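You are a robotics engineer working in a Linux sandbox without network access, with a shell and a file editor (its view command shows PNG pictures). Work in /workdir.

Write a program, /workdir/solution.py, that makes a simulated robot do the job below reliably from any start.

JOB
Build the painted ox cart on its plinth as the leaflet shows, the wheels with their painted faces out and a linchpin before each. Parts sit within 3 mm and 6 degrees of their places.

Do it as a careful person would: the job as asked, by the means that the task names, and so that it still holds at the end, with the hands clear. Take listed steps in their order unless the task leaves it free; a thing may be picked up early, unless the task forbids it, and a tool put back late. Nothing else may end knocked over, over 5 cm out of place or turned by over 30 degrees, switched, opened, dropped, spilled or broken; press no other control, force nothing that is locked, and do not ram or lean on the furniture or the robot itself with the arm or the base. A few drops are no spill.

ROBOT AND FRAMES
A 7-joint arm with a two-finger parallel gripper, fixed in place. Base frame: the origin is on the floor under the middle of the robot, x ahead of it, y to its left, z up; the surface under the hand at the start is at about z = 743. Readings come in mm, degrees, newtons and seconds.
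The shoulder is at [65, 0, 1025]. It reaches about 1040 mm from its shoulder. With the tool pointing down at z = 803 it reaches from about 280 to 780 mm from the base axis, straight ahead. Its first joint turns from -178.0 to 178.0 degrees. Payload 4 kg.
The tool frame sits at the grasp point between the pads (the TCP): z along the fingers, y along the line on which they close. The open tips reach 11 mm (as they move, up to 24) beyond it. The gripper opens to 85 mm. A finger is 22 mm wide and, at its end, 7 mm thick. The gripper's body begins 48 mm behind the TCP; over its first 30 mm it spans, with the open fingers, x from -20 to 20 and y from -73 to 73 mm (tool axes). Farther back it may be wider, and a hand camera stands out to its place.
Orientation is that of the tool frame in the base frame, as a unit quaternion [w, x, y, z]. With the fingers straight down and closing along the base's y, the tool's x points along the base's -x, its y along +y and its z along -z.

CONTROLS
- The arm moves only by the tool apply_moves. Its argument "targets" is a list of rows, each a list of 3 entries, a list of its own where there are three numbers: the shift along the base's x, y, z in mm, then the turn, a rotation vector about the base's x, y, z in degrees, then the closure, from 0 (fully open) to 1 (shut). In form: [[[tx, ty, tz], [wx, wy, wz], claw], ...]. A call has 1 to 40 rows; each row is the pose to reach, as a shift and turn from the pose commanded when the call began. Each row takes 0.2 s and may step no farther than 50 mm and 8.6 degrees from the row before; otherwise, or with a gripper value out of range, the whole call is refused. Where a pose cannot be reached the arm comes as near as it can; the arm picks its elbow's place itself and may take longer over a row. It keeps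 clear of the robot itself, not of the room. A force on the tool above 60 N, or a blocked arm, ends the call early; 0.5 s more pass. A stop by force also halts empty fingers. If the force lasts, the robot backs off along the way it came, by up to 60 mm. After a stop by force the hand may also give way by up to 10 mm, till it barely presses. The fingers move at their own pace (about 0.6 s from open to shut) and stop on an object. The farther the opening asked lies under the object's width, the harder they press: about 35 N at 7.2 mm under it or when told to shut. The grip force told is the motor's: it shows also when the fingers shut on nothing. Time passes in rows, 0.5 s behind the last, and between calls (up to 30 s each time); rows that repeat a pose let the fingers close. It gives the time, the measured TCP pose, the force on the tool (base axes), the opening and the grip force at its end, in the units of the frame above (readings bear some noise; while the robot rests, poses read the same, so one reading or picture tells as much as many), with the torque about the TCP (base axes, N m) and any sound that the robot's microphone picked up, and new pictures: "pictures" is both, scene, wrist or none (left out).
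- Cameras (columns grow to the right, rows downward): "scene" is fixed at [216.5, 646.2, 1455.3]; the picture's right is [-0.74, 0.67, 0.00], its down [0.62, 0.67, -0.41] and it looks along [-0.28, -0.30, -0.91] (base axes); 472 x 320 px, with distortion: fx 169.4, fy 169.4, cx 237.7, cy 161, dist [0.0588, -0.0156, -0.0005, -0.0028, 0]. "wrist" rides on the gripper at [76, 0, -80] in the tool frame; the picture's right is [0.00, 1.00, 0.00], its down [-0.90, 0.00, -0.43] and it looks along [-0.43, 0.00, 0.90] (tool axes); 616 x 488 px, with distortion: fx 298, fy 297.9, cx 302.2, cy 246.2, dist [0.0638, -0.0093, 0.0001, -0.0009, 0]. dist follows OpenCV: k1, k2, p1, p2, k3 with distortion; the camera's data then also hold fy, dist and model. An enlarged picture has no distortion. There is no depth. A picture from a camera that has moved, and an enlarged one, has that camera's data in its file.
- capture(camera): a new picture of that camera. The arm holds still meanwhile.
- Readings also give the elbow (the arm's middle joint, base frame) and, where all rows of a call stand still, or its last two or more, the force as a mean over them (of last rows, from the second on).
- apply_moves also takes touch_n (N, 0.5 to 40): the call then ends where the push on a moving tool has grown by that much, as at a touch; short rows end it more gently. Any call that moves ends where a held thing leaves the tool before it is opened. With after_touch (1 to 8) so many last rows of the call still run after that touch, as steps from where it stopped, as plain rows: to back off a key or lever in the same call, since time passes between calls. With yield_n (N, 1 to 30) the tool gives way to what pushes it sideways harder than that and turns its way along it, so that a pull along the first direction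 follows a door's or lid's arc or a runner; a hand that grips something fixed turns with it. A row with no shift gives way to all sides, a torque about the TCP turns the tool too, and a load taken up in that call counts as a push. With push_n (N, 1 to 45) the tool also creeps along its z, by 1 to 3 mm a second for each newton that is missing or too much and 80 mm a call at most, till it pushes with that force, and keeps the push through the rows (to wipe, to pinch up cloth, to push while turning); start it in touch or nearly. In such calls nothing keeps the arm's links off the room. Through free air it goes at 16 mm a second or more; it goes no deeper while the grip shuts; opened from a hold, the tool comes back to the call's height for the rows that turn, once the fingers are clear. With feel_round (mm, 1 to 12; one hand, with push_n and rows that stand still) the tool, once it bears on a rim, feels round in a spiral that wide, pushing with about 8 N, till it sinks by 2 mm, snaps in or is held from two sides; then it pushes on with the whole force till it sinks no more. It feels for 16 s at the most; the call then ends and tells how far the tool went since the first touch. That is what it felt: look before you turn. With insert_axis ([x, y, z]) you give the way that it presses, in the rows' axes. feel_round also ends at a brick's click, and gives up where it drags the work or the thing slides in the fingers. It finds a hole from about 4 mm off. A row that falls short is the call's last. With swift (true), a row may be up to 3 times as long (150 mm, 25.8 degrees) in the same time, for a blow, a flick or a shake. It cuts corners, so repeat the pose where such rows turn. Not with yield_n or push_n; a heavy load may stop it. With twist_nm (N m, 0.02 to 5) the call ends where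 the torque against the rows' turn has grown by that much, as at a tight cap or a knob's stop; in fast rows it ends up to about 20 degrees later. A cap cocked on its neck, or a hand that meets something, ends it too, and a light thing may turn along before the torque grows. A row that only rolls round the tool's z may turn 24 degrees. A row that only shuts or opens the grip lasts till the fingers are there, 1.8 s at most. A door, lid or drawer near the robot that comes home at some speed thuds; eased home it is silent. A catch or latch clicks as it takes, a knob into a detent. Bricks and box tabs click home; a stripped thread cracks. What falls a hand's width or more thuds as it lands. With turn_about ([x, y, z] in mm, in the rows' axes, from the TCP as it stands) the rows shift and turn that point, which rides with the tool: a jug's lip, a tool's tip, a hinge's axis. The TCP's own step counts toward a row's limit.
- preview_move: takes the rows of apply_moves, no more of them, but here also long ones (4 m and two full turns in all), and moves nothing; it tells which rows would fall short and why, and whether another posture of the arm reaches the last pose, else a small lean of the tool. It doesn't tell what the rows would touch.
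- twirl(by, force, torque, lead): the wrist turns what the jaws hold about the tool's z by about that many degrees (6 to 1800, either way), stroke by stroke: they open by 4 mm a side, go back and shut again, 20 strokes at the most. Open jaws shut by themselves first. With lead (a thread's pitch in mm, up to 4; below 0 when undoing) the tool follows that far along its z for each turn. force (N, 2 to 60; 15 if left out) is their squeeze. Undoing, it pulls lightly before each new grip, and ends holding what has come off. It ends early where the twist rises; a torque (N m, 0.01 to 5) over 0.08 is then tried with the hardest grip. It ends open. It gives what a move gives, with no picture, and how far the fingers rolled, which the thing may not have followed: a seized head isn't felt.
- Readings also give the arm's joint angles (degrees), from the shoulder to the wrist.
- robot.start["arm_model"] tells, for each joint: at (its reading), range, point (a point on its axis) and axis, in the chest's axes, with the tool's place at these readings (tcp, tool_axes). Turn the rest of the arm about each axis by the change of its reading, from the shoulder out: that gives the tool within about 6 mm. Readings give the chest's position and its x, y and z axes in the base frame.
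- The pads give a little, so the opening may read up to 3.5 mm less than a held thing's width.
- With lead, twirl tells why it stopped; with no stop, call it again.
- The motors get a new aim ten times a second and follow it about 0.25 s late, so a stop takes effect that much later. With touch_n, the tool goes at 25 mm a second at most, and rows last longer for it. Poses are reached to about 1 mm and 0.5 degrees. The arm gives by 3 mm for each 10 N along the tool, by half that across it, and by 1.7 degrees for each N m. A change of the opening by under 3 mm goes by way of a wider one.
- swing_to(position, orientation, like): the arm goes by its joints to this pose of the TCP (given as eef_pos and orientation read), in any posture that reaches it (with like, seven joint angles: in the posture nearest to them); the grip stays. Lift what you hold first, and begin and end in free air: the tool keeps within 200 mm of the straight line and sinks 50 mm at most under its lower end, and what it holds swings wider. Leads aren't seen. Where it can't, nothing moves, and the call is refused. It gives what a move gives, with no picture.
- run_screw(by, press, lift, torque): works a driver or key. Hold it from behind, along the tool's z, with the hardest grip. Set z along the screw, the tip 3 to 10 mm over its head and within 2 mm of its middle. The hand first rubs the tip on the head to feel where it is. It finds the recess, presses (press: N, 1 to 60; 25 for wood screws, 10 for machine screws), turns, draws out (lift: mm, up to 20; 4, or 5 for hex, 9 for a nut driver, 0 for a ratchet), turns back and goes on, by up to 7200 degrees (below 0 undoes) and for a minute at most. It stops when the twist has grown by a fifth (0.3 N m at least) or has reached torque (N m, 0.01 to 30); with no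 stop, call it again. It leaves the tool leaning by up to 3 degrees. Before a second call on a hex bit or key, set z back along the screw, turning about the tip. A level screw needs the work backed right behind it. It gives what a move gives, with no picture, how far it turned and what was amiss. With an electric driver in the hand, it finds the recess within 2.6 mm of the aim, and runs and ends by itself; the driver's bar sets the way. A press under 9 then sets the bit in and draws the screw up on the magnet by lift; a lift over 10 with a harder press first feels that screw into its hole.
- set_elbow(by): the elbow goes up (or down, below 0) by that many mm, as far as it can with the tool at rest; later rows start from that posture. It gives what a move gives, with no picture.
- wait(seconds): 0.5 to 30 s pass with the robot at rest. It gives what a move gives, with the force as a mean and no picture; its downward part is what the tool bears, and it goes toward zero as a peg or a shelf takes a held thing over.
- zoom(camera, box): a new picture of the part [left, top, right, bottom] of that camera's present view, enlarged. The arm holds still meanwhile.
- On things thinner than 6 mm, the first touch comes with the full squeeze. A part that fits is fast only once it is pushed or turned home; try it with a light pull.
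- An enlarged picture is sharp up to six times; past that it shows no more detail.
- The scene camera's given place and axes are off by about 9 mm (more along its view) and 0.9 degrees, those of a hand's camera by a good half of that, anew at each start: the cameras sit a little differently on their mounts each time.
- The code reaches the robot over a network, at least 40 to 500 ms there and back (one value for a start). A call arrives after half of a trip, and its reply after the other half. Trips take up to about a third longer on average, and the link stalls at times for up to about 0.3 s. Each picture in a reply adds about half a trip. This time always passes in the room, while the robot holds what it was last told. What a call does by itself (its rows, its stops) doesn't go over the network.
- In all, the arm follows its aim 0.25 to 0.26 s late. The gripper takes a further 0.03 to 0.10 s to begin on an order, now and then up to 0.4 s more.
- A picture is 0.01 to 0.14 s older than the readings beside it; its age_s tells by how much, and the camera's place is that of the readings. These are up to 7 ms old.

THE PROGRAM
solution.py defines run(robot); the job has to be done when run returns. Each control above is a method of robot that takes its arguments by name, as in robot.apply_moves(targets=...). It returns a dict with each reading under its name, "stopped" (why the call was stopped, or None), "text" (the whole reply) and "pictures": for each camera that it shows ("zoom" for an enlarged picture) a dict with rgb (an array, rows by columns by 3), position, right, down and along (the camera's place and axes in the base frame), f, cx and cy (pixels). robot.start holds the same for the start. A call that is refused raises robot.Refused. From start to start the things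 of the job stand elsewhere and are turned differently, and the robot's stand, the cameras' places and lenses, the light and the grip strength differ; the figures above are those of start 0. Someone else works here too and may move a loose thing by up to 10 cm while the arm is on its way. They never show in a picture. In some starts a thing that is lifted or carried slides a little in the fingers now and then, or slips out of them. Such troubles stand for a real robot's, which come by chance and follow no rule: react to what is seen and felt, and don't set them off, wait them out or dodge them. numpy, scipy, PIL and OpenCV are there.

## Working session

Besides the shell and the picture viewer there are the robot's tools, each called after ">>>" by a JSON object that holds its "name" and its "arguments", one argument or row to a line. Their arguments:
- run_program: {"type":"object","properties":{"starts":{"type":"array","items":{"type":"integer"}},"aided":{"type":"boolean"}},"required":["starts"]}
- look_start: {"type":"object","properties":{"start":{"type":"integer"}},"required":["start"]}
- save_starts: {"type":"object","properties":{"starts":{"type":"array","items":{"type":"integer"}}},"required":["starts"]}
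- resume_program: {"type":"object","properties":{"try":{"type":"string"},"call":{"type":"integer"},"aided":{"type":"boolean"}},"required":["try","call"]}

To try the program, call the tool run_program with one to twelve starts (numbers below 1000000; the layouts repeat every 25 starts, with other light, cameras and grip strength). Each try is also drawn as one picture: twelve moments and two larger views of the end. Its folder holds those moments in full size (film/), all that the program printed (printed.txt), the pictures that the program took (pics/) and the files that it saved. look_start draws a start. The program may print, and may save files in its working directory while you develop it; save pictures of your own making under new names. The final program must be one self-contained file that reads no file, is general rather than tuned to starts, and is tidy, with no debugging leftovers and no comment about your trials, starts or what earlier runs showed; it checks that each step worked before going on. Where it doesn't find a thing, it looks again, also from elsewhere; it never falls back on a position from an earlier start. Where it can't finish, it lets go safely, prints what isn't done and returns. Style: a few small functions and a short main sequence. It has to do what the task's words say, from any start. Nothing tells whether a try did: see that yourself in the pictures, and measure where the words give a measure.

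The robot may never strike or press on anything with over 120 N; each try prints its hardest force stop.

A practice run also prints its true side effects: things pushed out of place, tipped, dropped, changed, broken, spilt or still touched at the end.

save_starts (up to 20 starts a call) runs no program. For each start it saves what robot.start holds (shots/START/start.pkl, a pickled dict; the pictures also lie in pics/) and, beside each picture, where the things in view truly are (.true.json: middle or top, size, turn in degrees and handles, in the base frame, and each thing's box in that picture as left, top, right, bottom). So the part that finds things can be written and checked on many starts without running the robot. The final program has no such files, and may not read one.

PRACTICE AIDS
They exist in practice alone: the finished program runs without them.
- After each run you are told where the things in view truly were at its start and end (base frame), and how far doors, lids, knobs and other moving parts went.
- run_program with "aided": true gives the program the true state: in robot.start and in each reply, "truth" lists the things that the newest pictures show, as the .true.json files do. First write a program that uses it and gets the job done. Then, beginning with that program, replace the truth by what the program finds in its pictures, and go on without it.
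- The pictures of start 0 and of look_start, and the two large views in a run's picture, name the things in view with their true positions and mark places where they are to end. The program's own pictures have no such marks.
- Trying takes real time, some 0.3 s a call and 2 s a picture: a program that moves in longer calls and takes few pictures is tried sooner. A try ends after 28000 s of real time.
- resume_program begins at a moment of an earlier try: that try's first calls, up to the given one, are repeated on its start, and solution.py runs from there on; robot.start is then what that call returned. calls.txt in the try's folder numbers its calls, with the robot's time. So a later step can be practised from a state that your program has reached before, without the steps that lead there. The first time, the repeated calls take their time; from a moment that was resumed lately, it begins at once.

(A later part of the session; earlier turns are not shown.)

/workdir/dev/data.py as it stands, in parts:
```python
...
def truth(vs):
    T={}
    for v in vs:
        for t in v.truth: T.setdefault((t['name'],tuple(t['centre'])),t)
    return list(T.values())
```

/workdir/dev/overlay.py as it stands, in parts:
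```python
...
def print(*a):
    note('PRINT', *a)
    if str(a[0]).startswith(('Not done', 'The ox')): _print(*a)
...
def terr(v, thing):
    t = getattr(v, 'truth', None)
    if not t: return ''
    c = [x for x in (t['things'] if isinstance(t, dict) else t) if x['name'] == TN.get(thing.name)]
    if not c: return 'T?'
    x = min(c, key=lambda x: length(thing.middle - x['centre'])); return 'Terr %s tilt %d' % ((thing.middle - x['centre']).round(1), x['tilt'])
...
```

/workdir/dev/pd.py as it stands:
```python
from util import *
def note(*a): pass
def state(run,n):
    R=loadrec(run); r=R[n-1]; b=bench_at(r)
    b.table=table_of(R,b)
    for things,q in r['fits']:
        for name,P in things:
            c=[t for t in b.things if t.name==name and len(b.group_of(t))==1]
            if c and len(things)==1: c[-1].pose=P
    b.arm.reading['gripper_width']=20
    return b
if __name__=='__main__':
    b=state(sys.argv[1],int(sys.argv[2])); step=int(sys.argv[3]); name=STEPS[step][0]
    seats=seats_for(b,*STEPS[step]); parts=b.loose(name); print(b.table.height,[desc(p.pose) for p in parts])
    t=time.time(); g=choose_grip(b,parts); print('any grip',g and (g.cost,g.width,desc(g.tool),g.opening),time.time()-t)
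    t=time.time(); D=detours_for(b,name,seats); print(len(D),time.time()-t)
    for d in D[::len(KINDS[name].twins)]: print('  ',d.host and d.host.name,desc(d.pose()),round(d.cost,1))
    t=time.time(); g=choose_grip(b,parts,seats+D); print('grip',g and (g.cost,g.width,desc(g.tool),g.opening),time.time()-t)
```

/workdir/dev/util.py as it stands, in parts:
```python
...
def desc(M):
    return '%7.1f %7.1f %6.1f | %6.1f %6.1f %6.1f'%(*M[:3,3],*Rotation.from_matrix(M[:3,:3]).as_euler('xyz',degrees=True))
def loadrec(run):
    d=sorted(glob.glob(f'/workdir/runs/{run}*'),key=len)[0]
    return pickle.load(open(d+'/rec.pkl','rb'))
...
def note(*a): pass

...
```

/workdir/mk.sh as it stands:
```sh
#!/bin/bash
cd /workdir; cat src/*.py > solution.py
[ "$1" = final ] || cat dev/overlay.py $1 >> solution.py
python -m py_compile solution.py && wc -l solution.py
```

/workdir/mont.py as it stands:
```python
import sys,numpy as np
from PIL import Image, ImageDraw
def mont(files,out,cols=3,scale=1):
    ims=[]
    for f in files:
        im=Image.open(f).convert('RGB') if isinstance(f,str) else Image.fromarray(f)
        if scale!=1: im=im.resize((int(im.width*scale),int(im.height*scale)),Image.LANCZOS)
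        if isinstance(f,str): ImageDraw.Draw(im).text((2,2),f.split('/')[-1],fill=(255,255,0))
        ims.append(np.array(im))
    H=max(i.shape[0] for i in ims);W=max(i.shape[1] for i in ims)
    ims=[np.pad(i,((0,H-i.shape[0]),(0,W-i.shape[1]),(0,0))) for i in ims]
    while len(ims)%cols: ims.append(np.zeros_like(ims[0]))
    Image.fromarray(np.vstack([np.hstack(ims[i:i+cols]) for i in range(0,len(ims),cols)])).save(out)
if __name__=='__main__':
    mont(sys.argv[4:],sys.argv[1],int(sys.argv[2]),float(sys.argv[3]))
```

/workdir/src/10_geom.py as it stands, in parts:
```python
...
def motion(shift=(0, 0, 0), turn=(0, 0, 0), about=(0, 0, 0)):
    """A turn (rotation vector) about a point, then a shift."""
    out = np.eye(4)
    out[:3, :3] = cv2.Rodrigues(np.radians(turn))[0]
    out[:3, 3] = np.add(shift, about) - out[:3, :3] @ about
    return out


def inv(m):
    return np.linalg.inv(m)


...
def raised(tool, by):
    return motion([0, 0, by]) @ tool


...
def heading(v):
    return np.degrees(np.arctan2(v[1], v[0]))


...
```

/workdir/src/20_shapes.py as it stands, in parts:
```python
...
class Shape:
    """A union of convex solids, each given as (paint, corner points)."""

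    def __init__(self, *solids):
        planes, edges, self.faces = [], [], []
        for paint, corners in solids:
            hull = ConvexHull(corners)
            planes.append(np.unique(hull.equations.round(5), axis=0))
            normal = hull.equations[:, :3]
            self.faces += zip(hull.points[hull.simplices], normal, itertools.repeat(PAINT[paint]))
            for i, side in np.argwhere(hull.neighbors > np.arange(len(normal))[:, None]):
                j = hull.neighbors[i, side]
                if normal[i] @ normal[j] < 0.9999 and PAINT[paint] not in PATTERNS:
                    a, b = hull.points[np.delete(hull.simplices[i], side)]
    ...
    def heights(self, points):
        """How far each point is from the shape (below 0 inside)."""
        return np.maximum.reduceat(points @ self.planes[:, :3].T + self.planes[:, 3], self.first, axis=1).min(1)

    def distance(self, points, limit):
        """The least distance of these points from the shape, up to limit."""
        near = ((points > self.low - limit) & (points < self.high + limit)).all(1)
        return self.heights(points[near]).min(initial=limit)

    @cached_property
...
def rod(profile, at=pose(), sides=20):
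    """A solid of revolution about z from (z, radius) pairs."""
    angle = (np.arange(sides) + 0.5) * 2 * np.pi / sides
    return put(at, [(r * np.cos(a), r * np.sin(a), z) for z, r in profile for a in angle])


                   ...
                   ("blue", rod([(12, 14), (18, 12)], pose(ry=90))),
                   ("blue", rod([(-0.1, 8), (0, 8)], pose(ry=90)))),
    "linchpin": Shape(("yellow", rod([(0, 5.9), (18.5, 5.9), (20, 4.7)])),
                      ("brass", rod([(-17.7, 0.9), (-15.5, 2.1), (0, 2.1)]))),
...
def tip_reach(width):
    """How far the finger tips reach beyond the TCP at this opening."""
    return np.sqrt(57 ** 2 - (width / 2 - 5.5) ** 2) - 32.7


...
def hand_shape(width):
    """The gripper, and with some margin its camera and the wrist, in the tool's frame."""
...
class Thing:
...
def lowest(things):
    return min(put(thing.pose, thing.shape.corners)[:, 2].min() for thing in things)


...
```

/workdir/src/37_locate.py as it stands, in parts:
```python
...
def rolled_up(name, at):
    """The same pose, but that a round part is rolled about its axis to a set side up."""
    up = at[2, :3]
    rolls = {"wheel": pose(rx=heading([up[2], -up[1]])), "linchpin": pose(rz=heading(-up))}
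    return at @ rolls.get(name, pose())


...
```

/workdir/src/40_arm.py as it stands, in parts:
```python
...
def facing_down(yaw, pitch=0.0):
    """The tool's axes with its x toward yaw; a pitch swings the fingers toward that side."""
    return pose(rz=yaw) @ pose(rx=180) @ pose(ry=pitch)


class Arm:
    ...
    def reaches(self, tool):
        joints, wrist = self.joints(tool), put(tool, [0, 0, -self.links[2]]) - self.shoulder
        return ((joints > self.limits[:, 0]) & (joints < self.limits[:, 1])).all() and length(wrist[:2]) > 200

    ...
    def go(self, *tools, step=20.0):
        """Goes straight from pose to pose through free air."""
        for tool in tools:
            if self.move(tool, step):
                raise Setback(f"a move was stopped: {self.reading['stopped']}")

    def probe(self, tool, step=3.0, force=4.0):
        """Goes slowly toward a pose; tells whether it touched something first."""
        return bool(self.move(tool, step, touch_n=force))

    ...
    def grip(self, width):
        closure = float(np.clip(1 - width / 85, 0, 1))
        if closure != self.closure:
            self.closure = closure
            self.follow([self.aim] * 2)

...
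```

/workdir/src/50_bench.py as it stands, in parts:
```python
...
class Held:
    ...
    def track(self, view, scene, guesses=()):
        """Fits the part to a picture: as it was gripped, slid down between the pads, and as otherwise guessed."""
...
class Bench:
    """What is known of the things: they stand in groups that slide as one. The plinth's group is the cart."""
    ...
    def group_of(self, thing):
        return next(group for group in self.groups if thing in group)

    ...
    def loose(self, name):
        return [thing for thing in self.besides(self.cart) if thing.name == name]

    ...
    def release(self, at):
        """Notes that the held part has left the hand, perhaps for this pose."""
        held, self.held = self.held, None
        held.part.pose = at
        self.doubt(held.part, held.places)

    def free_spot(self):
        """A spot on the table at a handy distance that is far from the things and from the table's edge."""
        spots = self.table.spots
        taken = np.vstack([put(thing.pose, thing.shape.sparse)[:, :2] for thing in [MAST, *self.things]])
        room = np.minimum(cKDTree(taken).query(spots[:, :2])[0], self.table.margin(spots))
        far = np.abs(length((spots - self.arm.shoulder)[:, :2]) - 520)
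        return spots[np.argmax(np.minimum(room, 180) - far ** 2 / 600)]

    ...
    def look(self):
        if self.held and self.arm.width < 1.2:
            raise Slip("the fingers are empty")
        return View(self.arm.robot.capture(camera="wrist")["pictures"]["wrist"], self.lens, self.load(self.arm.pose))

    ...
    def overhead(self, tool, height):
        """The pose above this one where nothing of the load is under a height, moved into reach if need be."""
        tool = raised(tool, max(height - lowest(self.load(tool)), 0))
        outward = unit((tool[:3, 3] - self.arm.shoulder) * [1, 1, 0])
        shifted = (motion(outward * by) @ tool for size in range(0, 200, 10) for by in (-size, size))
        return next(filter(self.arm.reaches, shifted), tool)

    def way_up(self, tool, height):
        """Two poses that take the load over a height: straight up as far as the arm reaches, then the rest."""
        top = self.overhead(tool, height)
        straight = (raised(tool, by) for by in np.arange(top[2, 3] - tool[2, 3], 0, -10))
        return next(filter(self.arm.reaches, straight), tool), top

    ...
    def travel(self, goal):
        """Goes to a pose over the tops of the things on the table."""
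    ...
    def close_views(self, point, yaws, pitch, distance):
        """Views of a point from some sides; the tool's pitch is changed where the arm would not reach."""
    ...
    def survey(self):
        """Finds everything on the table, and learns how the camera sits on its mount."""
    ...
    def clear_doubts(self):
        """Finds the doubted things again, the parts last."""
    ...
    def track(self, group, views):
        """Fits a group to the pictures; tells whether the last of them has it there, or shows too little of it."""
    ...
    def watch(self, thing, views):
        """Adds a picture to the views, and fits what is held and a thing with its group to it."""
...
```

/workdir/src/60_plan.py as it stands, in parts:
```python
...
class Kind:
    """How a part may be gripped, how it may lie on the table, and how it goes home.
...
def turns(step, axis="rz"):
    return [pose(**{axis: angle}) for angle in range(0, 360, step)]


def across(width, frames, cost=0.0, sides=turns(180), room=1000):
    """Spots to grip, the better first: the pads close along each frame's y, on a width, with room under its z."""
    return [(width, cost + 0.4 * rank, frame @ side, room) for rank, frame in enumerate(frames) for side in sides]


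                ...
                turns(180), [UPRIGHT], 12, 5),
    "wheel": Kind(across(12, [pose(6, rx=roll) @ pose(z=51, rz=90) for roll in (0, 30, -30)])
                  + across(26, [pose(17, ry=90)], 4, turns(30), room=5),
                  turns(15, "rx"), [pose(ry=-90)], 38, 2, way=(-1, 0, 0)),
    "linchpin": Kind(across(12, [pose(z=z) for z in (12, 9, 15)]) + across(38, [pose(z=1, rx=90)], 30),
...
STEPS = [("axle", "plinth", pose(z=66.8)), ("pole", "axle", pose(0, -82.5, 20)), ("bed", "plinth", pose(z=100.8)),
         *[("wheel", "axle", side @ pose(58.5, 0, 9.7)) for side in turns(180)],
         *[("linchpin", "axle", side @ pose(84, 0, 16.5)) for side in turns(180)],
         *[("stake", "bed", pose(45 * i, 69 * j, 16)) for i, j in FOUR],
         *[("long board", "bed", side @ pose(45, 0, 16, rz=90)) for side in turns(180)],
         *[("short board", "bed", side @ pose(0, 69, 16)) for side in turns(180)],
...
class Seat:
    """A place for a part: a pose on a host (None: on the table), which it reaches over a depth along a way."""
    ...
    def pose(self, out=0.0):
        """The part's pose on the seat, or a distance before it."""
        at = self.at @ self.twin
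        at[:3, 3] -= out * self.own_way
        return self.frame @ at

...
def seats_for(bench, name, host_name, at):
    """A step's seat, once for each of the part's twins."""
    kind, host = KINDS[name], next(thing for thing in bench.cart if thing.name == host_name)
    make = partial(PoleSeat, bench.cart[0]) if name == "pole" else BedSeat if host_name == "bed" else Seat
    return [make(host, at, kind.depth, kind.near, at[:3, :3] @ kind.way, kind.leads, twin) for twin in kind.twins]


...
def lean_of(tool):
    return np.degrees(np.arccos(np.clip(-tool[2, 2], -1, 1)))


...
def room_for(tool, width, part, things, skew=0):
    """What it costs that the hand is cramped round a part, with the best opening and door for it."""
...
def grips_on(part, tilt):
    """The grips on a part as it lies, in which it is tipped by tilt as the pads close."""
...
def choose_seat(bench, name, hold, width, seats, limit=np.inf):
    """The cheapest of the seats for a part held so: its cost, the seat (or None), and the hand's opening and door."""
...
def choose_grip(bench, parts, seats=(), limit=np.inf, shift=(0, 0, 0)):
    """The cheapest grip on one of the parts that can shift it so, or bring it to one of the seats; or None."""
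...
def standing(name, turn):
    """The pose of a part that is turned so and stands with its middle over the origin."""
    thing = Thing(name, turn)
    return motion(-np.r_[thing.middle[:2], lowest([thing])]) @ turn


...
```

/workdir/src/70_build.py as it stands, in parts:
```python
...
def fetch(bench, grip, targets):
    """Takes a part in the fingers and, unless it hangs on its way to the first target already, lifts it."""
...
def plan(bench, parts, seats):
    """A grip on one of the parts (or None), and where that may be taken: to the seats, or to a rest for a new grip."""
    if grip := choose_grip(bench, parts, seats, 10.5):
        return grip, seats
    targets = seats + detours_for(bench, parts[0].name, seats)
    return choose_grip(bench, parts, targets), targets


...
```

View /workdir/tmp/a.png

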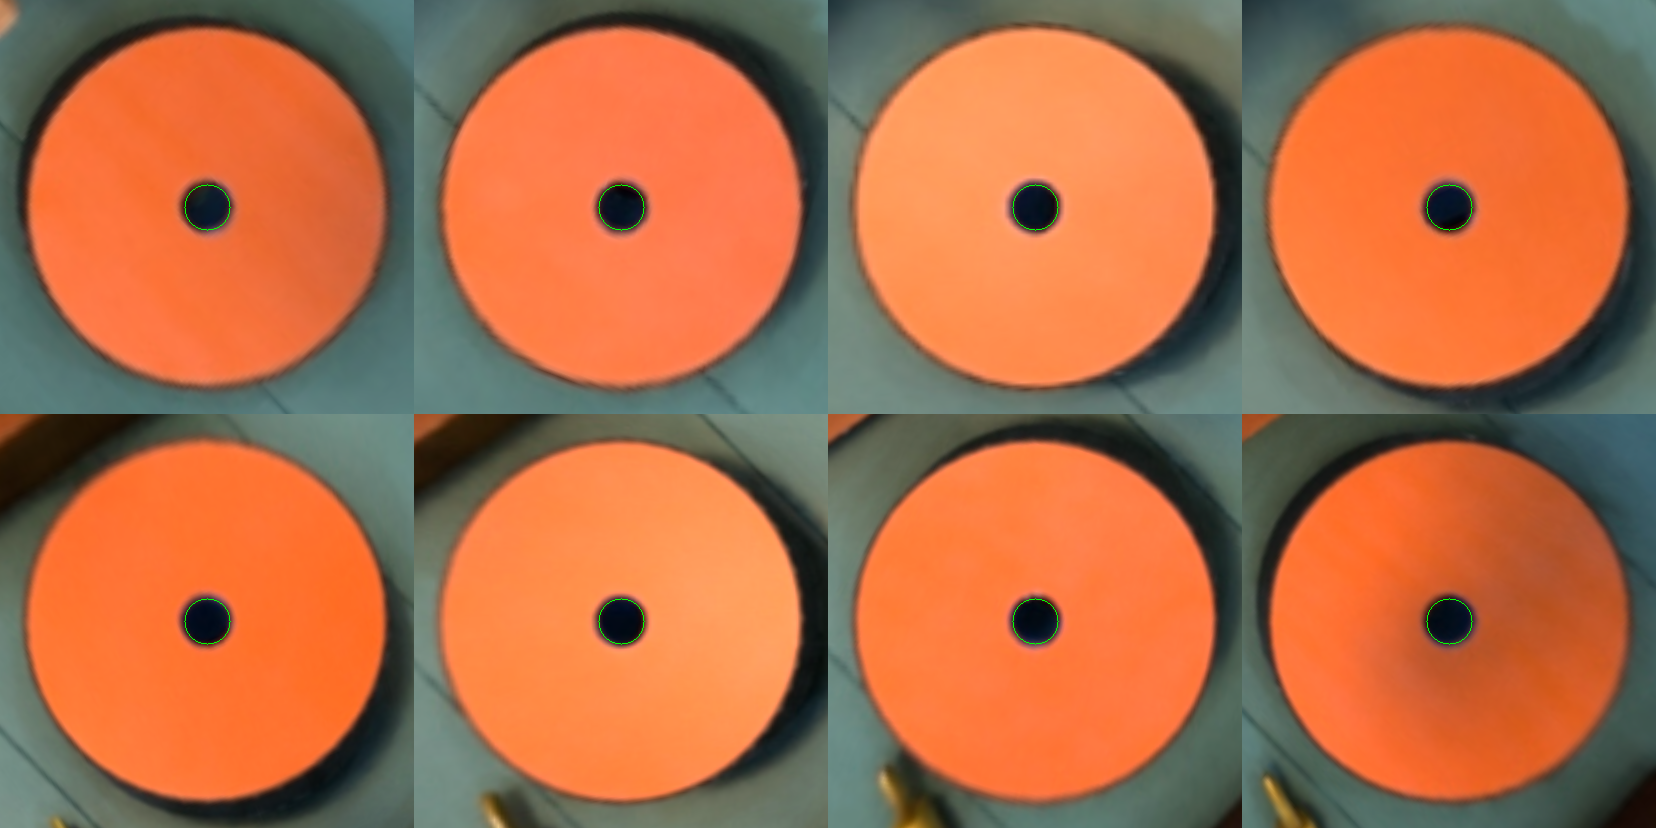

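```bash
cd /workdir && cat > dev/e_hub.py <<'E'

# ======== experiment ========
def tw(b):
    v=b.look(); c=[x for x in (v.truth['things'] if isinstance(v.truth,dict) else v.truth) if x['name']=='cart wheel']
    note('TRUE',[(np.round(x['centre'],1).tolist(),x['tilt']) for x in c]); return v
def lay(b):
    arm=b.arm; b.survey(); g=choose_grip(b,b.loose('wheel')); w=g.part
    fetch(b,g,[Seat(None,pose(),0,0)])
    spot=b.free_spot()
    for yaw in range(0,360,30):
        P=motion(spot)@pose(rz=yaw)@standing('wheel',pose(ry=40)@rolled_up('wheel',pose()))
        tool=P@inv(b.held.at)
        if lean_of(tool)<60 and arm.reaches(tool) and arm.reaches(raised(tool,60)): break
    b.travel(raised(tool,30)); arm.probe(raised(tool,-5),2,3); b.release(b.held_pose)
    arm.grip(40); arm.go(motion(-60*arm.aim[:3,2])@arm.aim); arm.go(*b.way_up(arm.aim,b.ceiling)); b.clear_doubts(); return w
def pinch(b,w,depth,pitch,ask,flip=0):
    arm=b.arm; c=w.pose[:3,3].copy(); az=heading(c-arm.shoulder); op=54
    # corner of the finger on +y in the hole
    R=facing_down(az+flip,pitch); tip=tip_reach(op)
    corner=np.array([11*np.sign(pitch),op/2+3.6,tip])
    if (R[:3,:3]@corner)[2]>(R[:3,:3]@(corner*[-1,1,1]))[2]: corner[0]*=-1
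    tool=motion(c-R[:3,:3]@corner)@R
    arm.grip(op); b.travel(b.overhead(tool,b.ceiling)); arm.go(raised(tool,30)); vs=[]; b.watch(w,vs); tw(b)
    tool=motion(w.pose[:3,3]-c)@tool; arm.go(raised(tool,5))
    t=arm.probe(raised(tool,-depth),1,2.5); note('touch',t,'depth',(tool-arm.pose)[2,3]); tw(b)
    arm.grip(ask); note('width',arm.width,arm.reading['grasp_force']); tw(b)
    try:
        arm.go(raised(arm.aim,15),step=2); note('width',arm.width); tw(b)
        arm.go(motion(turn=np.cross(R[:3,1]*0+R[:3,1],[0,0,0]))@raised(arm.aim,5),step=2)
        arm.go(raised(arm.aim,-20+1.5),step=2)
    except Slip: note('SLIP')
    tw(b); arm.grip(op); arm.go(raised(arm.aim,40)); arm.grip(85); arm.go(*b.way_up(arm.aim,b.ceiling))
    vs=b.close_views(w.middle,(0,),0,230); note('track',b.track([w],vs),w.pose,terr(vs[-1],w))
def _exp(robot):
    b=Bench(robot); w=lay(b); note('LAID',w.pose)
    if w.pose[2,0]>-0.9: return
    for depth,pitch,ask in ((9,45,0),(3.5,45,0),(9,45,44.5),(2.5,45,44.5),(9,-45,0)):
        note('TRY',depth,pitch,ask); pinch(b,w,depth,pitch,ask)
_run=_exp
E
./mk.sh dev/e_hub.py
```

```text
2146 solution.py
```

>>> {"name": "run_program", "arguments": {
  "starts": [0],
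  "aided": true
}}

```text
start 0: the program ran to its end; ended at 405 s after 207 calls; force stops 0; side effects: none; picture: runs/028_start0/film.png
truly, at the start (base frame, mm): cart plinth middle [322.0, 379.0, 805.0], turned -44.0 degrees; cart axle middle [580.0, 370.0, 760.0], turned -129.0 degrees; cart pole middle [415.0, 294.0, 750.0], turned -42.0 degrees; cart bed middle [599.0, 81.0, 768.0], turned 64.0 degrees; cart wheel middle [163.0, 495.0, 804.0], turned 130.0 degrees; cart wheel middle [414.0, 140.0, 804.0], turned 156.0 degrees; linchpin middle [181.0, 406.0, 749.0], turned -133.0 degrees; linchpin middle [250.0, 523.0, 749.0], turned 61.0 degrees; grooved stake middle [-39.0, 535.0, 796.0], turned -29.0 degrees; grooved stake middle [-16.0, 577.0, 796.0], turned -29.0 degrees; grooved stake middle [4.0, 512.0, 796.0], turned -29.0 degrees; grooved stake middle [27.0, 554.0, 796.0], turned -29.0 degrees; long cart board middle [125.0, 715.0, 778.0], turned -32.0 degrees; short cart board middle [78.0, 641.0, 778.0], turned -32.0 degrees; long cart board middle [148.0, 753.0, 778.0], turned -32.0 degrees; short cart board middle [101.0, 678.0, 778.0], turned -32.0 degrees
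truly, at the end (base frame, mm): cart plinth middle [322.0, 379.0, 805.0], turned -44.0 degrees; cart axle middle [580.0, 370.0, 760.0], turned -129.0 degrees; cart pole middle [415.0, 294.0, 750.0], turned -42.0 degrees; cart bed middle [599.0, 81.0, 768.0], turned 64.0 degrees; cart wheel middle [163.0, 495.0, 804.0], turned 130.0 degrees; cart wheel middle [669.0, 268.0, 752.0], turned -62.0 degrees; linchpin middle [250.0, 523.0, 749.0], turned 61.0 degrees; grooved stake middle [-39.0, 535.0, 796.0], turned -29.0 degrees; grooved stake middle [-16.0, 577.0, 796.0], turned -29.0 degrees; grooved stake middle [4.0, 512.0, 796.0], turned -29.0 degrees; grooved stake middle [27.0, 554.0, 796.0], turned -29.0 degrees; long cart board middle [125.0, 715.0, 778.0], turned -32.0 degrees; short cart board middle [78.0, 641.0, 778.0], turned -32.0 degrees; long cart board middle [148.0, 753.0, 778.0], turned -32.0 degrees; short cart board middle [101.0, 678.0, 778.0], turned -32.0 degrees; ox yoke middle [313.0, 755.0, 755.0], turned -21.0 degrees
```

```bash
cd /workdir && grep -v "search\|  fit\|look\|mount" runs/028_start0/log.txt | sed -n '/LAID/,$p' | grep -v "swing" | cut -c1-200 | head -90
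```

```text
 204.0 c75  LAID [670.9 272.9 762.0 | 62.9 90.0 0.0]
 204.0 c75  TRY 9 45 0
 211.5 c76     . apply (2, [0.0, 0.0, 0.0], 0.36)  [684.8 243.1 896.6 | -180.0 -25.0 114.0] e [0.6 0.1 0.4] w54.1 F [0.8, 0.3, 0.5] 
 212.7 c77     . apply (2, [0.0, 0.0, 33.7], 0.36)  [684.1 243.8 929.7 | -179.9 -24.9 114.0] e [-0.1  0.8 -0.1] w54.1 F [-1.7, 0.0, 1.0] 
 220.5 c80     . apply (2, [-0.0, -0.0, -20.0], 0.36)  [652.1 298.0 908.6 | -179.9 -44.9 23.9] e [-0.4 -0.3 -0.4] w54.1 F [-0.5, -0.2, 0.5] 
 222.2 c81     . apply (5, [0.0, 0.0, -95.0], 0.36)  [653.5 298.6 814.0 | -179.9 -45.0 23.9] e [1.  0.3 0. ] w54.1 F [0.4, 0.2, -0.1] 
 222.2 c83  TRUE [([163.0, 495.0, 804.0], 90), ([671.0, 274.0, 752.0], 180)]
 223.9 c84     . apply (2, [-0.4, -0.4, -25.0], 0.36)  [652.5 298.5 789.1 | -179.9 -45.0 23.9] e [0.4 0.7 0.1] w54.1 F [0.2, 0.2, 0.4] 
 227.9 c85     . apply (15, [0.0, 0.0, -14.0], 0.36) {'touch_n': 2.5} [653.0 298.0 776.8 | -179.9 -44.9 24.1] e [0.9 0.2 1.8] w54.1 F [-0.1, 0.7, -0.4] stopped in row 15: the force on the tool changed
 227.9 c85  touch True depth 7.18
 227.9 c86  TRUE [([163.0, 495.0, 804.0], 90), ([671.0, 273.0, 752.0], 180)]
 230.0 c87     . apply (2, [0.0, 0.0, 0.0], 1.0)  [653.0 298.0 779.8 | 179.3 -45.3 24.7] e [0.9 0.2 3. ] w48.1 F [0.4, 0.7, 3.9] 
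 230.0 c87  width 48.10 35.00
 230.0 c88  TRUE [([163.0, 495.0, 804.0], 90), ([671.0, 273.0, 752.0], 178)]
 232.5 c89     . apply (8, [0.0, 0.0, 15.0], 1.0)  [651.9 297.9 791.3 | 179.7 -44.9 24.2] e [-0.2  0.1 -0.5] w48.1 F [-0.1, 0.3, -0.8] 
 232.5 c89  width 48.10
 232.5 c90  TRUE [([163.0, 495.0, 804.0], 90), ([670.0, 273.0, 764.0], 178)]
 234.1 c91     . apply (3, [0.0, 0.0, 5.0], 1.0)  [652.7 298.7 796.7 | 179.8 -45.1 24.3] e [ 0.6  0.9 -0.1] w48.1 F [0.4, -1.6, -0.3] 
 236.8 c92     . apply (10, [0.0, 0.0, -18.5], 1.0)  [652.2 298.0 780.2 | 179.4 -45.1 24.5] e [0.1 0.2 1.9] w48.1 F [-1.3, 0.1, 2.7] 
 236.8 c93  TRUE [([163.0, 495.0, 804.0], 90), ([671.0, 273.0, 752.0], 178)]
 238.3 c94     . apply (2, [0.0, 0.0, 0.0], 0.36)  [652.5 297.3 777.8 | -179.9 -44.9 24.1] e [ 0.4 -0.5 -0.5] w53.5 F [-0.2, -0.1, -0.3] 
 239.6 c95     . apply (3, [0.0, 0.0, 40.0], 0.36)  [652.0 296.7 817.4 | -179.8 -44.9 24.0] e [-0.1 -1.1 -0.9] w53.5 F [0.0, -0.3, -0.6] 
 241.0 c96     . apply (2, [0.0, 0.0, 0.0], 0.0)  [652.3 296.7 817.5 | -179.9 -44.9 24.1] e [ 0.2 -1.1 -0.8] w85.1 F [0.0, -0.2, -0.6] 
 243.4 c97     . apply (5, [0.0, 0.0, 84.0], 0.0)  [652.1 297.0 900.9 | -179.9 -44.9 24.1] e [-0.  -0.8 -1.4] w85.1 F [0.2, -0.3, -0.1] 
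 244.5 c98     . apply (2, [0.0, 0.0, 20.0], 0.0)  [651.5 298.3 920.0 | -179.9 -44.9 24.1] e [-0.6  0.5 -2.3] w85.1 F [0.2, 1.1, 0.4] 
 253.0 c101    . apply (2, [-0.0, -0.0, -39.1], 0.0)  [690.5 281.8 878.7 | 179.9 0.1 24.1] e [-0.2  0.3  0.1] w85.1 F [0.2, 0.4, 0.5] 
 253.0 c102 track True [668.9 270.3 762.0 | 63.3 90.0 0.0] 
 253.0 c102 TRY 3.50 45 0
 254.9 c103    . apply (2, [0.0, 0.0, 0.0], 0.36)  [690.5 281.6 879.0 | 179.9 0.0 24.1] e [-0.2  0.1  0.4] w54.4 F [-0.6, -0.1, -0.3] 
 256.5 c104    . apply (3, [0.0, 0.0, 48.5], 0.36)  [690.8 281.2 927.5 | 179.9 0.0 24.1] e [ 0.1 -0.3  0.4] w54.4 F [1.1, 0.5, -0.8] 
 264.2 c107    . apply (2, [0.0, 0.0, -20.0], 0.36)  [650.4 296.6 909.3 | 179.9 -44.9 24.2] e [-0.2  1.   0.3] w54.4 F [0.1, 0.3, 0.4] 
 265.9 c108    . apply (5, [0.0, 0.0, -95.0], 0.36)  [651.2 296.3 814.3 | 179.9 -44.9 24.2] e [0.6 0.7 0.3] w54.4 F [-0.3, 0.4, 0.2] 
 265.9 c110 TRUE []
 267.6 c111    . apply (2, [0.2, -0.4, -25.0], 0.36)  [651.6 295.4 788.9 | 179.9 -44.9 24.0] e [ 0.8  0.2 -0.1] w54.4 F [0.3, 0.9, -0.7] 
 270.1 c112    . apply (9, [0.0, 0.0, -8.5], 0.36) {'touch_n': 2.5} [650.5 295.7 780.4 | 179.9 -44.9 24.2] e [-0.3  0.5 -0.1] w54.4 F [-0.8, -0.4, -0.2] 
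 270.1 c112 touch False depth 3.58
 270.1 c113 TRUE []
 272.1 c114    . apply (2, [0.0, 0.0, 0.0], 1.0)  [650.5 295.7 780.7 | 179.9 -44.9 24.2] e [-0.3  0.5  0.2] w47.4 F [0.4, 0.2, -0.8] 
 272.1 c114 width 47.40 34.70
 272.1 c115 TRUE [([163.0, 495.0, 804.0], 90), ([670.0, 271.0, 752.0], 180)]
 274.7 c116    . apply (8, [0.0, 0.0, 15.0], 1.0)  [650.7 294.8 795.5 | 179.9 -44.9 24.0] e [-0.1 -0.4  0. ] w47.4 F [0.1, 0.4, -0.8] 
 274.7 c116 width 47.40
 274.7 c117 TRUE [([163.0, 495.0, 804.0], 90), ([670.0, 270.0, 767.0], 180)]
 276.2 c118    . apply (3, [0.0, 0.0, 5.0], 1.0)  [651.1 294.8 800.4 | 179.9 -44.9 24.0] e [ 0.3 -0.4 -0.1] w47.4 F [-0.1, 0.4, -0.6] 
 278.9 c119    . apply (10, [0.0, 0.0, -18.5], 1.0)  [651.0 295.6 782.8 | 179.9 -44.9 24.0] e [0.2 0.4 0.8] w47.4 F [-0.1, 0.4, -0.4] 
 278.9 c120 TRUE [([163.0, 495.0, 804.0], 90), ([670.0, 271.0, 754.0], 180)]
 280.4 c121    . apply (2, [0.0, 0.0, 0.0], 0.36)  [650.9 295.4 782.9 | 179.9 -44.9 24.0] e [0.1 0.2 0.9] w54.6 F [0.4, -0.3, -0.6] 
 281.7 c122    . apply (3, [0.0, 0.0, 40.0], 0.36)  [651.1 295.1 822.8 | 179.9 -44.9 24.0] e [ 0.3 -0.1  0.8] w54.6 F [0.2, 0.3, -0.7] 
 283.0 c123    . apply (2, [0.0, 0.0, 0.0], 0.0)  [651.2 295.3 822.8 | 179.9 -44.9 24.0] e [0.4 0.1 0.8] w84.9 F [-0.5, -0.4, -0.5] 
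 284.6 c124    . apply (5, [0.0, 0.0, 80.3], 0.0)  [650.7 295.8 901.9 | 179.9 -44.9 24.0] e [-0.1  0.6 -0.4] w84.9 F [-0.4, 0.0, 0.3] 
 286.5 c125    . apply (2, [0.0, 0.0, 20.0], 0.0)  [649.9 295.2 921.9 | -179.9 -45.0 23.9] e [-0.9 -0.  -0.4] w84.9 F [-0.1, 0.3, 0.2] 
 294.8 c128    . apply (2, [0.0, -0.0, -39.1], 0.0)  [689.2 279.4 879.1 | -179.9 0.1 23.8] e [-0.1  0.6  0.5] w84.9 F [0.1, 1.6, 0.6] 
 294.8 c129 track True [669.1 270.3 762.0 | 63.6 90.0 0.0] 
 294.8 c129 TRY 9 45 44.50
 296.4 c130    . apply (2, [0.0, 0.0, 0.0], 0.36)  [689.7 280.0 878.7 | -179.9 0.1 23.8] e [0.4 1.2 0.1] w54.3 F [-0.8, -0.6, -0.2] 
 297.7 c131    . apply (3, [0.0, 0.0, 48.5], 0.36)  [688.3 277.0 926.0 | -179.9 0.1 23.8] e [-1.  -1.8 -1.1] w54.3 F [0.1, 0.3, -0.6] 
 305.4 c134    . apply (2, [0.0, 0.0, -20.0], 0.36)  [651.4 296.7 909.8 | 179.9 -44.9 24.2] e [0.6 1.  0.8] w54.3 F [-0.3, -0.5, 0.5] 
 307.0 c135    . apply (5, [0.0, 0.0, -95.0], 0.36)  [651.4 296.2 813.8 | -179.9 -45.0 23.9] e [ 0.6  0.5 -0.2] w54.3 F [0.9, 0.1, -0.8] 
 307.0 c137 TRUE []
 308.7 c138    . apply (2, [-0.0, -0.5, -25.0], 0.36)  [650.5 296.2 788.7 | -179.9 -45.0 23.9] e [-0.3  1.1 -0.3] w54.3 F [-0.6, 1.0, -0.7] 
 312.6 c139    . apply (15, [0.0, 0.0, -14.0], 0.36) {'touch_n': 2.5} [651.0 295.0 777.3 | 179.9 -44.9 24.2] e [ 0.2 -0.1  2.3] w54.3 F [0.2, 1.0, 1.0] stopped in row 15: the force on the tool changed
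 312.6 c139 touch True depth 6.68
 312.6 c140 TRUE [([163.0, 495.0, 804.0], 90), ([670.0, 271.0, 752.0], 180)]
 314.1 c141    . apply (2, [0.0, 0.0, 0.0], 0.48)  [651.5 295.1 779.5 | 179.9 -45.3 24.2] e [ 0.7 -0.   2.2] w47.8 F [0.5, 0.0, 2.9] 
 314.1 c141 width 47.80 12.80
 314.1 c142 TRUE [([163.0, 495.0, 804.0], 90), ([670.0, 270.0, 752.0], 179)]
 316.7 c143    . apply (8, [0.0, 0.0, 15.0], 0.48)  [650.3 294.9 791.8 | -179.7 -45.0 23.7] e [-0.5 -0.2 -0.5] w47.8 F [0.5, -0.7, -1.6] 
 316.7 c143 width 47.80
 316.7 c144 TRUE [([163.0, 495.0, 804.0], 90), ([668.0, 270.0, 764.0], 178)]
 318.2 c145    . apply (3, [0.0, 0.0, 5.0], 0.48)  [650.6 294.7 797.0 | -179.7 -45.0 23.7] e [-0.2 -0.4 -0.3] w47.8 F [0.5, -0.3, -1.4] 
 320.9 c146    . apply (10, [0.0, 0.0, -18.5], 0.48)  [651.2 295.4 780.0 | 180.0 -45.1 23.9] e [0.4 0.3 1.2] w47.8 F [-0.4, -1.1, 2.2] 
 320.9 c147 TRUE [([163.0, 495.0, 804.0], 90), ([669.0, 270.0, 752.0], 178)]
 322.5 c148    . apply (2, [0.0, 0.0, 0.0], 0.36)  [650.8 295.3 778.2 | 179.8 -45.2 24.0] e [ 0.   0.2 -0.6] w54.4 F [-0.4, 0.8, -0.3] 
 323.7 c149    . apply (3, [0.0, 0.0, 40.0], 0.36)  [649.7 295.8 818.5 | 179.9 -45.1 24.1] e [-1.1  0.7 -0.3] w54.4 F [-0.2, -0.5, 0.1] 
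 325.0 c150    . apply (2, [0.0, 0.0, 0.0], 0.0)  [650.0 296.1 819.0 | 179.7 -45.2 24.1] e [-0.8  1.   0.2] w85.5 F [-0.2, -0.4, 0.6] 
 326.7 c151    . apply (5, [0.0, 0.0, 83.2], 0.0)  [649.4 294.4 903.0 | 179.8 -45.2 24.0] e [-1.4 -0.7  1. ] w85.5 F [0.0, -0.2, 0.2] 
 328.0 c152    . apply (2, [0.0, 0.0, 20.0], 0.0)  [650.0 294.1 923.4 | 179.9 -45.2 24.1] e [-0.8 -1.   1.4] w85.5 F [-0.3, -0.3, 0.6] 
 335.6 c155    . apply (2, [0.0, -0.0, -38.6], 0.0)  [688.2 279.1 879.0 | -180.0 0.2 23.8] e [-1.1  0.4  0.4] w85.5 F [0.7, -0.7, -1.2] 
 335.6 c156 track True [668.4 267.1 762.0 | 63.9 90.0 0.0] Terr [-0.6 -0.9  1. ] tilt 180
 335.6 c156 TRY 2.50 45 44.50
 337.5 c157    . apply (2, [0.0, 0.0, 0.0], 0.36)  [688.3 279.1 879.4 | -180.0 0.1 23.8] e [-1.   0.4  0.8] w54.8 F [0.5, -0.6, 0.6] 
 339.0 c158    . apply (3, [0.0, 0.0, 48.3], 0.36)  [688.9 280.2 927.3 | -180.0 0.1 23.8] e [-0.4  1.5  0.4] w54.8 F [-0.3, 0.6, -0.6] 
 346.6 c161    . apply (2, [-0.0, 0.0, -20.0], 0.36)  [650.3 292.2 909.6 | 179.9 -44.9 23.9] e [ 0.1 -0.3  0.8] w54.8 F [0.2, -0.2, -0.1] 
 348.3 c162    . apply (5, [0.0, 0.0, -94.9], 0.36)  [649.6 292.7 813.7 | 179.9 -44.9 23.9] e [-0.6  0.2 -0.3] w54.8 F [-1.0, -0.7, -0.6] 
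 348.3 c164 TRUE [([163.0, 495.0, 804.0], 90), ([669.0, 268.0, 752.0], 180)]
 350.1 c165    . apply (2, [0.1, -0.2, -25.0], 0.36)  [650.4 293.4 788.3 | 179.9 -44.9 23.9] e [ 0.1  1.1 -0.7] w54.8 F [-0.8, 0.2, 0.6] 
 352.3 c166    . apply (8, [0.0, 0.0, -7.5], 0.36) {'touch_n': 2.5} [649.4 292.8 781.9 | 179.9 -44.9 23.9] e [-0.9  0.5  0.4] w54.8 F [0.1, -0.4, -0.3] 
 352.3 c166 touch False depth 2.08
 352.3 c167 TRUE [([163.0, 495.0, 804.0], 90), ([669.0, 268.0, 752.0], 180)]
 353.9 c168    . apply (2, [0.0, 0.0, 0.0], 0.48)  [649.7 292.8 783.2 | 179.8 -45.0 23.9] e [-0.6  0.5  1.7] w46.0 F [0.2, -0.2, 2.4] 
```

```bash
cd /workdir && grep "TRY\|TRUE\|SLIP" runs/028_start0/log.txt | tail -14 | cut -c1-120; python - <<'E'
def sub(f,a,b):
    s=open(f).read(); assert s.count(a)==1,(f,a,s.count(a)); open(f,'w').write(s.replace(a,b))
S,P='src/20_shapes.py','src/60_plan.py'
sub(S,'''    """A union of convex solids, each given as (paint, corner points)."""

    def __init__(self, *solids):
        planes, edges, self.faces = [], [], []
''','''    """A union of convex solids, each given as (paint, corner points). A cavity is a shape that leaves room in it."""

    def __init__(self, *solids, cavity=None):
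        planes, edges, self.faces, self.cavity = [], [], [], cavity
''')
sub(S,'''        near = ((points > self.low - limit) & (points < self.high + limit)).all(1)
        return self.heights(points[near]).min(initial=limit)
''','''        near = points[((points > self.low - limit) & (points < self.high + limit)).all(1)]
        return np.maximum(self.heights(near), -self.cavity.heights(near) if self.cavity else -np.inf).min(initial=limit)
''')
sub(S,'''                   ("blue", rod([(-0.1, 8), (0, 8)], pose(ry=90)))),
''','''                   ("blue", rod([(-0.1, 8), (0, 8)], pose(ry=90))),
                   cavity=Shape(("hole", rod([(-5, 7), (10, 7)], pose(ry=90))))),
''')
sub(P,'''    "wheel": Kind(across(12, [pose(6, rx=roll) @ pose(z=51, rz=90) for roll in (0, 30, -30)])
                  + across(26, [pose(17, ry=90)], 4, turns(30), room=5),
''','''    # A wheel is gripped on its rim, on its hub, or between its rim and its bore, which takes a finger's corner.
    "wheel": Kind(across(12, [pose(6, rx=roll) @ pose(z=51, rz=90) for roll in (0, 30, -30)])
                  + across(26, [pose(17, ry=90)], 4, turns(30), room=5)
                  + across(48, [pose(-2.7, ry=-90)], 8, [at @ pose(y=y) for at in turns(45) for y in (31, -31)], 8.2),
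''')
E
cd dev; export OMP_NUM_THREADS=1; cat > hp.py <<'E'
from pd import *
w=Thing('wheel',pose(600,200,762,ry=90))
seen=set()
for g in grips_on(w,0):
    if g.width==48:
        price,op,door=room_for(g.tool,48,w,[])
        corner=lowest([Thing('hand',g.tool,hand_shape(48))])-762
        k=(round(lean_of(g.tool)),round(price,1),op,round(corner,1),g.bite)
        if k not in seen: seen.add(k); print(k)
for run,n in (('025_start100',100),('025_start107',97),('025_start108',100),('025_start110',49)):
    b=state(run,n); seats=seats_for(b,*STEPS[4]); parts=[p for p in b.loose('wheel') if len(b.group_of(p))==1]; b.strays=set(parts)
    t=time.time(); g,T=plan(b,parts,seats); print(run,desc(parts[0].pose),g and (round(g.cost,1),g.width,desc(g.tool),g.opening),round(time.time()-t))
    if g:
        c,seat,op,door=choose_seat(b,'wheel',g.hold,g.width,T); print('   ',round(c,1),seat.host and seat.host.name,desc(seat.pose()@g.hold),op,door)
E
python hp.py
```

```text
 316.7 c144 TRUE [([163.0, 495.0, 804.0], 90), ([668.0, 270.0, 764.0], 178)]
 320.9 c147 TRUE [([163.0, 495.0, 804.0], 90), ([669.0, 270.0, 752.0], 178)]
 335.6 c156 TRY 2.50 45 44.50
 348.3 c164 TRUE [([163.0, 495.0, 804.0], 90), ([669.0, 268.0, 752.0], 180)]
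 352.3 c167 TRUE [([163.0, 495.0, 804.0], 90), ([669.0, 268.0, 752.0], 180)]
 353.9 c169 TRUE [([163.0, 495.0, 804.0], 90), ([669.0, 268.0, 752.0], 180)]
 355.6 c170 SLIP
 355.6 c171 TRUE [([163.0, 495.0, 804.0], 90), ([669.0, 268.0, 752.0], 180)]
 371.6 c180 TRY 9 -45 0
 384.0 c190 TRUE [([163.0, 495.0, 804.0], 90), ([669.0, 268.0, 752.0], 180)]
 386.6 c193 TRUE [([163.0, 495.0, 804.0], 90), ([669.0, 268.0, 752.0], 180)]
 388.3 c195 TRUE [([163.0, 495.0, 804.0], 90), ([669.0, 268.0, 752.0], 180)]
 390.7 c197 TRUE [([163.0, 495.0, 804.0], 90), ([669.0, 268.0, 752.0], 180)]
 394.9 c200 TRUE [([163.0, 495.0, 804.0], 90), ([669.0, 268.0, 752.0], 180)]
(70, inf, 0, np.float64(-46.5), np.float64(5.0))
(60, inf, 0, np.float64(-21.1), np.float64(4.5))
(50, 0.6, 76, np.float64(-3.9), np.float64(4.25))
(40, 0.0, 64, np.float64(-3.8), np.float64(4.25))
(30, 0.0, 64, np.float64(-3.7), np.float64(4.5))
(20, 0.0, 64, np.float64(-3.7), np.float64(5.0))
(10, 0.6, 76, np.float64(-3.8), np.float64(5.5))
(0, 0.6, 76, np.float64(-3.8), np.float64(6.5))
(20, 0.6, 76, np.float64(-3.7), np.float64(5.0))
(30, np.float64(0.6), 76, np.float64(-3.7), np.float64(4.5))
(40, np.float64(0.3), 58, np.float64(-3.8), np.float64(4.25))
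(50, np.float64(0.3), 58, np.float64(-3.9), np.float64(4.25))
(60, np.float64(1.0), 85, np.float64(-3.9), np.float64(4.5))
(70, inf, 0, np.float64(-15.6), np.float64(5.0))
(40, 0.6, 76, np.float64(-3.8), np.float64(4.25))
(30, 0.3, 58, np.float64(-3.7), np.float64(4.5))
(20, 0.3, 58, np.float64(-3.7), np.float64(5.0))
025_start100   514.5   302.8  761.5 | -137.4   90.0    0.0 (np.float64(20.8), 48, '  509.5   271.5  781.0 |  180.0   40.0 -177.6', 64) 66
    10.3 wheel rest   426.8   100.5  810.8 |  180.0  -50.0  155.9 64 [20.97 -9.4  19.28]
025_start107   420.8   453.4  761.7 | -150.4   90.0    0.0 (np.float64(20.8), 48, '  423.0   421.8  781.3 |  180.0   40.0 -164.6', 64) 59
    10.3 wheel rest   551.3    39.4  811.1 |  180.0  -50.0  -34.8 64 [-18.86  13.13  19.28]
025_start108   655.1   445.4  780.9 |  -90.6   90.0    0.0 None 23
025_start110   519.6   108.6  813.5 |    0.0  -17.9  -40.3 (np.float64(2.7), 12, '  509.0   117.6  879.7 | -166.1    0.0 -130.3', 28) 1
    0.7 axle   491.6   446.2  887.7 |  180.0    0.0   38.7 40 [-0.  0. 25.]<sys>:0: UserWarning: Gimbal lock detected. Setting third angle to zero since it is not possible to uniquely determine all angles.
```

```bash
cd /workdir && grep -v "search\|  fit\|look\|mount" runs/028_start0/log.txt | sed -n '/TRY 9 -45/,$p' | cut -c1-190 | head -22; cd dev; OMP_NUM_THREADS=1 python - <<'E'
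from util import *
R=loadrec('028_start0'); print([(r['n'],r['call']) for r in R if r['call']>60])
E
```

```text
 371.6 c180 TRY 9 -45 0
 373.3 c181    . apply (2, [0.0, 0.0, 0.0], 0.36)  [689.0 275.7 878.4 | 180.0 -0.1 23.7] e [ 0.2 -0.1 -0.2] w54.3 F [-0.3, -0.7, -0.5] 
 374.8 c182    . apply (4, [0.0, 0.0, 63.5], 0.36)  [688.8 275.9 942.2 | 180.0 0.0 23.7] e [0.  0.1 0.1] w54.3 F [0.2, 0.5, -1.9] 
 375.7 c183    . apply (1, [-9.2, -4.0, 10.0], 0.36)  [679.8 270.5 952.6 | 180.0 -0.1 23.7] e [ 0.2 -1.3  0.5] w54.3 F [0.0, 0.1, -0.2] 
 375.7 c183    REFUSED swing_to it found no way there; nothing moved [513.2 226.1 926.5 | 180.0 45.0 23.7] [ 26.  81.   0.   0.  -2. 144.  -3.]
 381.1 c185    . apply (40, [-166.4, -45.6, -25.5], 0.36)  [586.6 248.1 920.1 | -179.7 23.2 23.5] e [73.4 22.  -6.4] w54.3 F [1.0, 0.1, -0.2] 
 382.0 c186    . apply (5, [75.2, 49.4, -11.1], 0.36)  [586.5 248.2 920.1 | -179.7 23.2 23.5] e [-75.3 -49.3  11.1] w54.3 F [0.5, 0.6, 0.6] 
 382.9 c187    . apply (5, [75.3, 49.3, -11.1], 0.36)  [586.9 248.1 919.2 | -179.7 23.2 23.5] e [-74.9 -49.4  10.2] w54.3 F [-0.3, -1.0, 0.0] 
 384.0 c188    . apply (7, [74.9, 49.4, -105.2], 0.36)  [590.9 250.3 914.1 | -179.1 22.8 23.3] e [-70.9 -47.2 100.1] w54.3 F [-0.3, 0.2, 0.5] 
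 384.0 c190 TRUE [([163.0, 495.0, 804.0], 90), ([669.0, 268.0, 752.0], 180)]
 385.5 c191    . apply (8, [71.0, 46.9, -125.1], 0.36)  [594.3 252.2 905.6 | -179.1 22.7 23.2] e [-67.6 -45.  116.6] w54.3 F [-0.1, 0.2, 0.1] 
 386.6 c192    . apply (40, [67.6, 45.0, -130.6], 0.36) {'touch_n': 2.5} [594.1 252.7 901.4 | -179.1 22.8 23.3] e [-67.8 -44.5 126.4] w54.3 F [-0.4, -0.5, 0.2] 
 386.6 c192 touch False depth -117.42
 386.6 c193 TRUE [([163.0, 495.0, 804.0], 90), ([669.0, 268.0, 752.0], 180)]
 388.3 c194    . apply (2, [0.0, 0.0, 0.0], 1.0)  [594.2 252.7 901.8 | -179.1 22.6 23.4] e [0.1 0.  0.4] w0.0 F [0.2, -0.3, 0.4] 
 388.3 c194 width 0.00 25.20
 388.3 c195 TRUE [([163.0, 495.0, 804.0], 90), ([669.0, 268.0, 752.0], 180)]
 390.7 c196    . apply (8, [0.0, 0.0, 15.0], 1.0)  [593.5 252.2 912.9 | -179.1 22.6 23.4] e [-0.6 -0.5 -3.5] w0.0 F [-0.1, -0.6, -0.2] 
 390.7 c196 width 0.00
 390.7 c197 TRUE [([163.0, 495.0, 804.0], 90), ([669.0, 268.0, 752.0], 180)]
 392.3 c198    . apply (3, [0.0, 0.0, 5.0], 1.0)  [591.6 251.6 918.2 | -179.3 22.3 23.2] e [-2.5 -1.1 -3.2] w0.0 F [0.1, 0.6, 0.0] 
 394.9 c199    . apply (10, [0.0, 0.0, -18.5], 1.0)  [592.0 252.4 899.6 | -179.2 22.3 23.2] e [-2.1 -0.3 -3.3] w0.0 F [0.0, -0.2, -0.7] 
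[(20, 62), (21, 67), (22, 71), (23, 75), (24, 82), (25, 83), (26, 86), (27, 88), (28, 90), (29, 93), (30, 102), (31, 109), (32, 110), (33, 113), (34, 115), (35, 117), (36, 120), (37, 129), (38, 136), (39, 137), (40, 140), (41, 142), (42, 144), (43, 147), (44, 156), (45, 163), (46, 164), (47, 167), (48, 169), (49, 171), (50, 180), (51, 189), (52, 190), (53, 193), (54, 195), (55, 197), (56, 200), (57, 207)]
```

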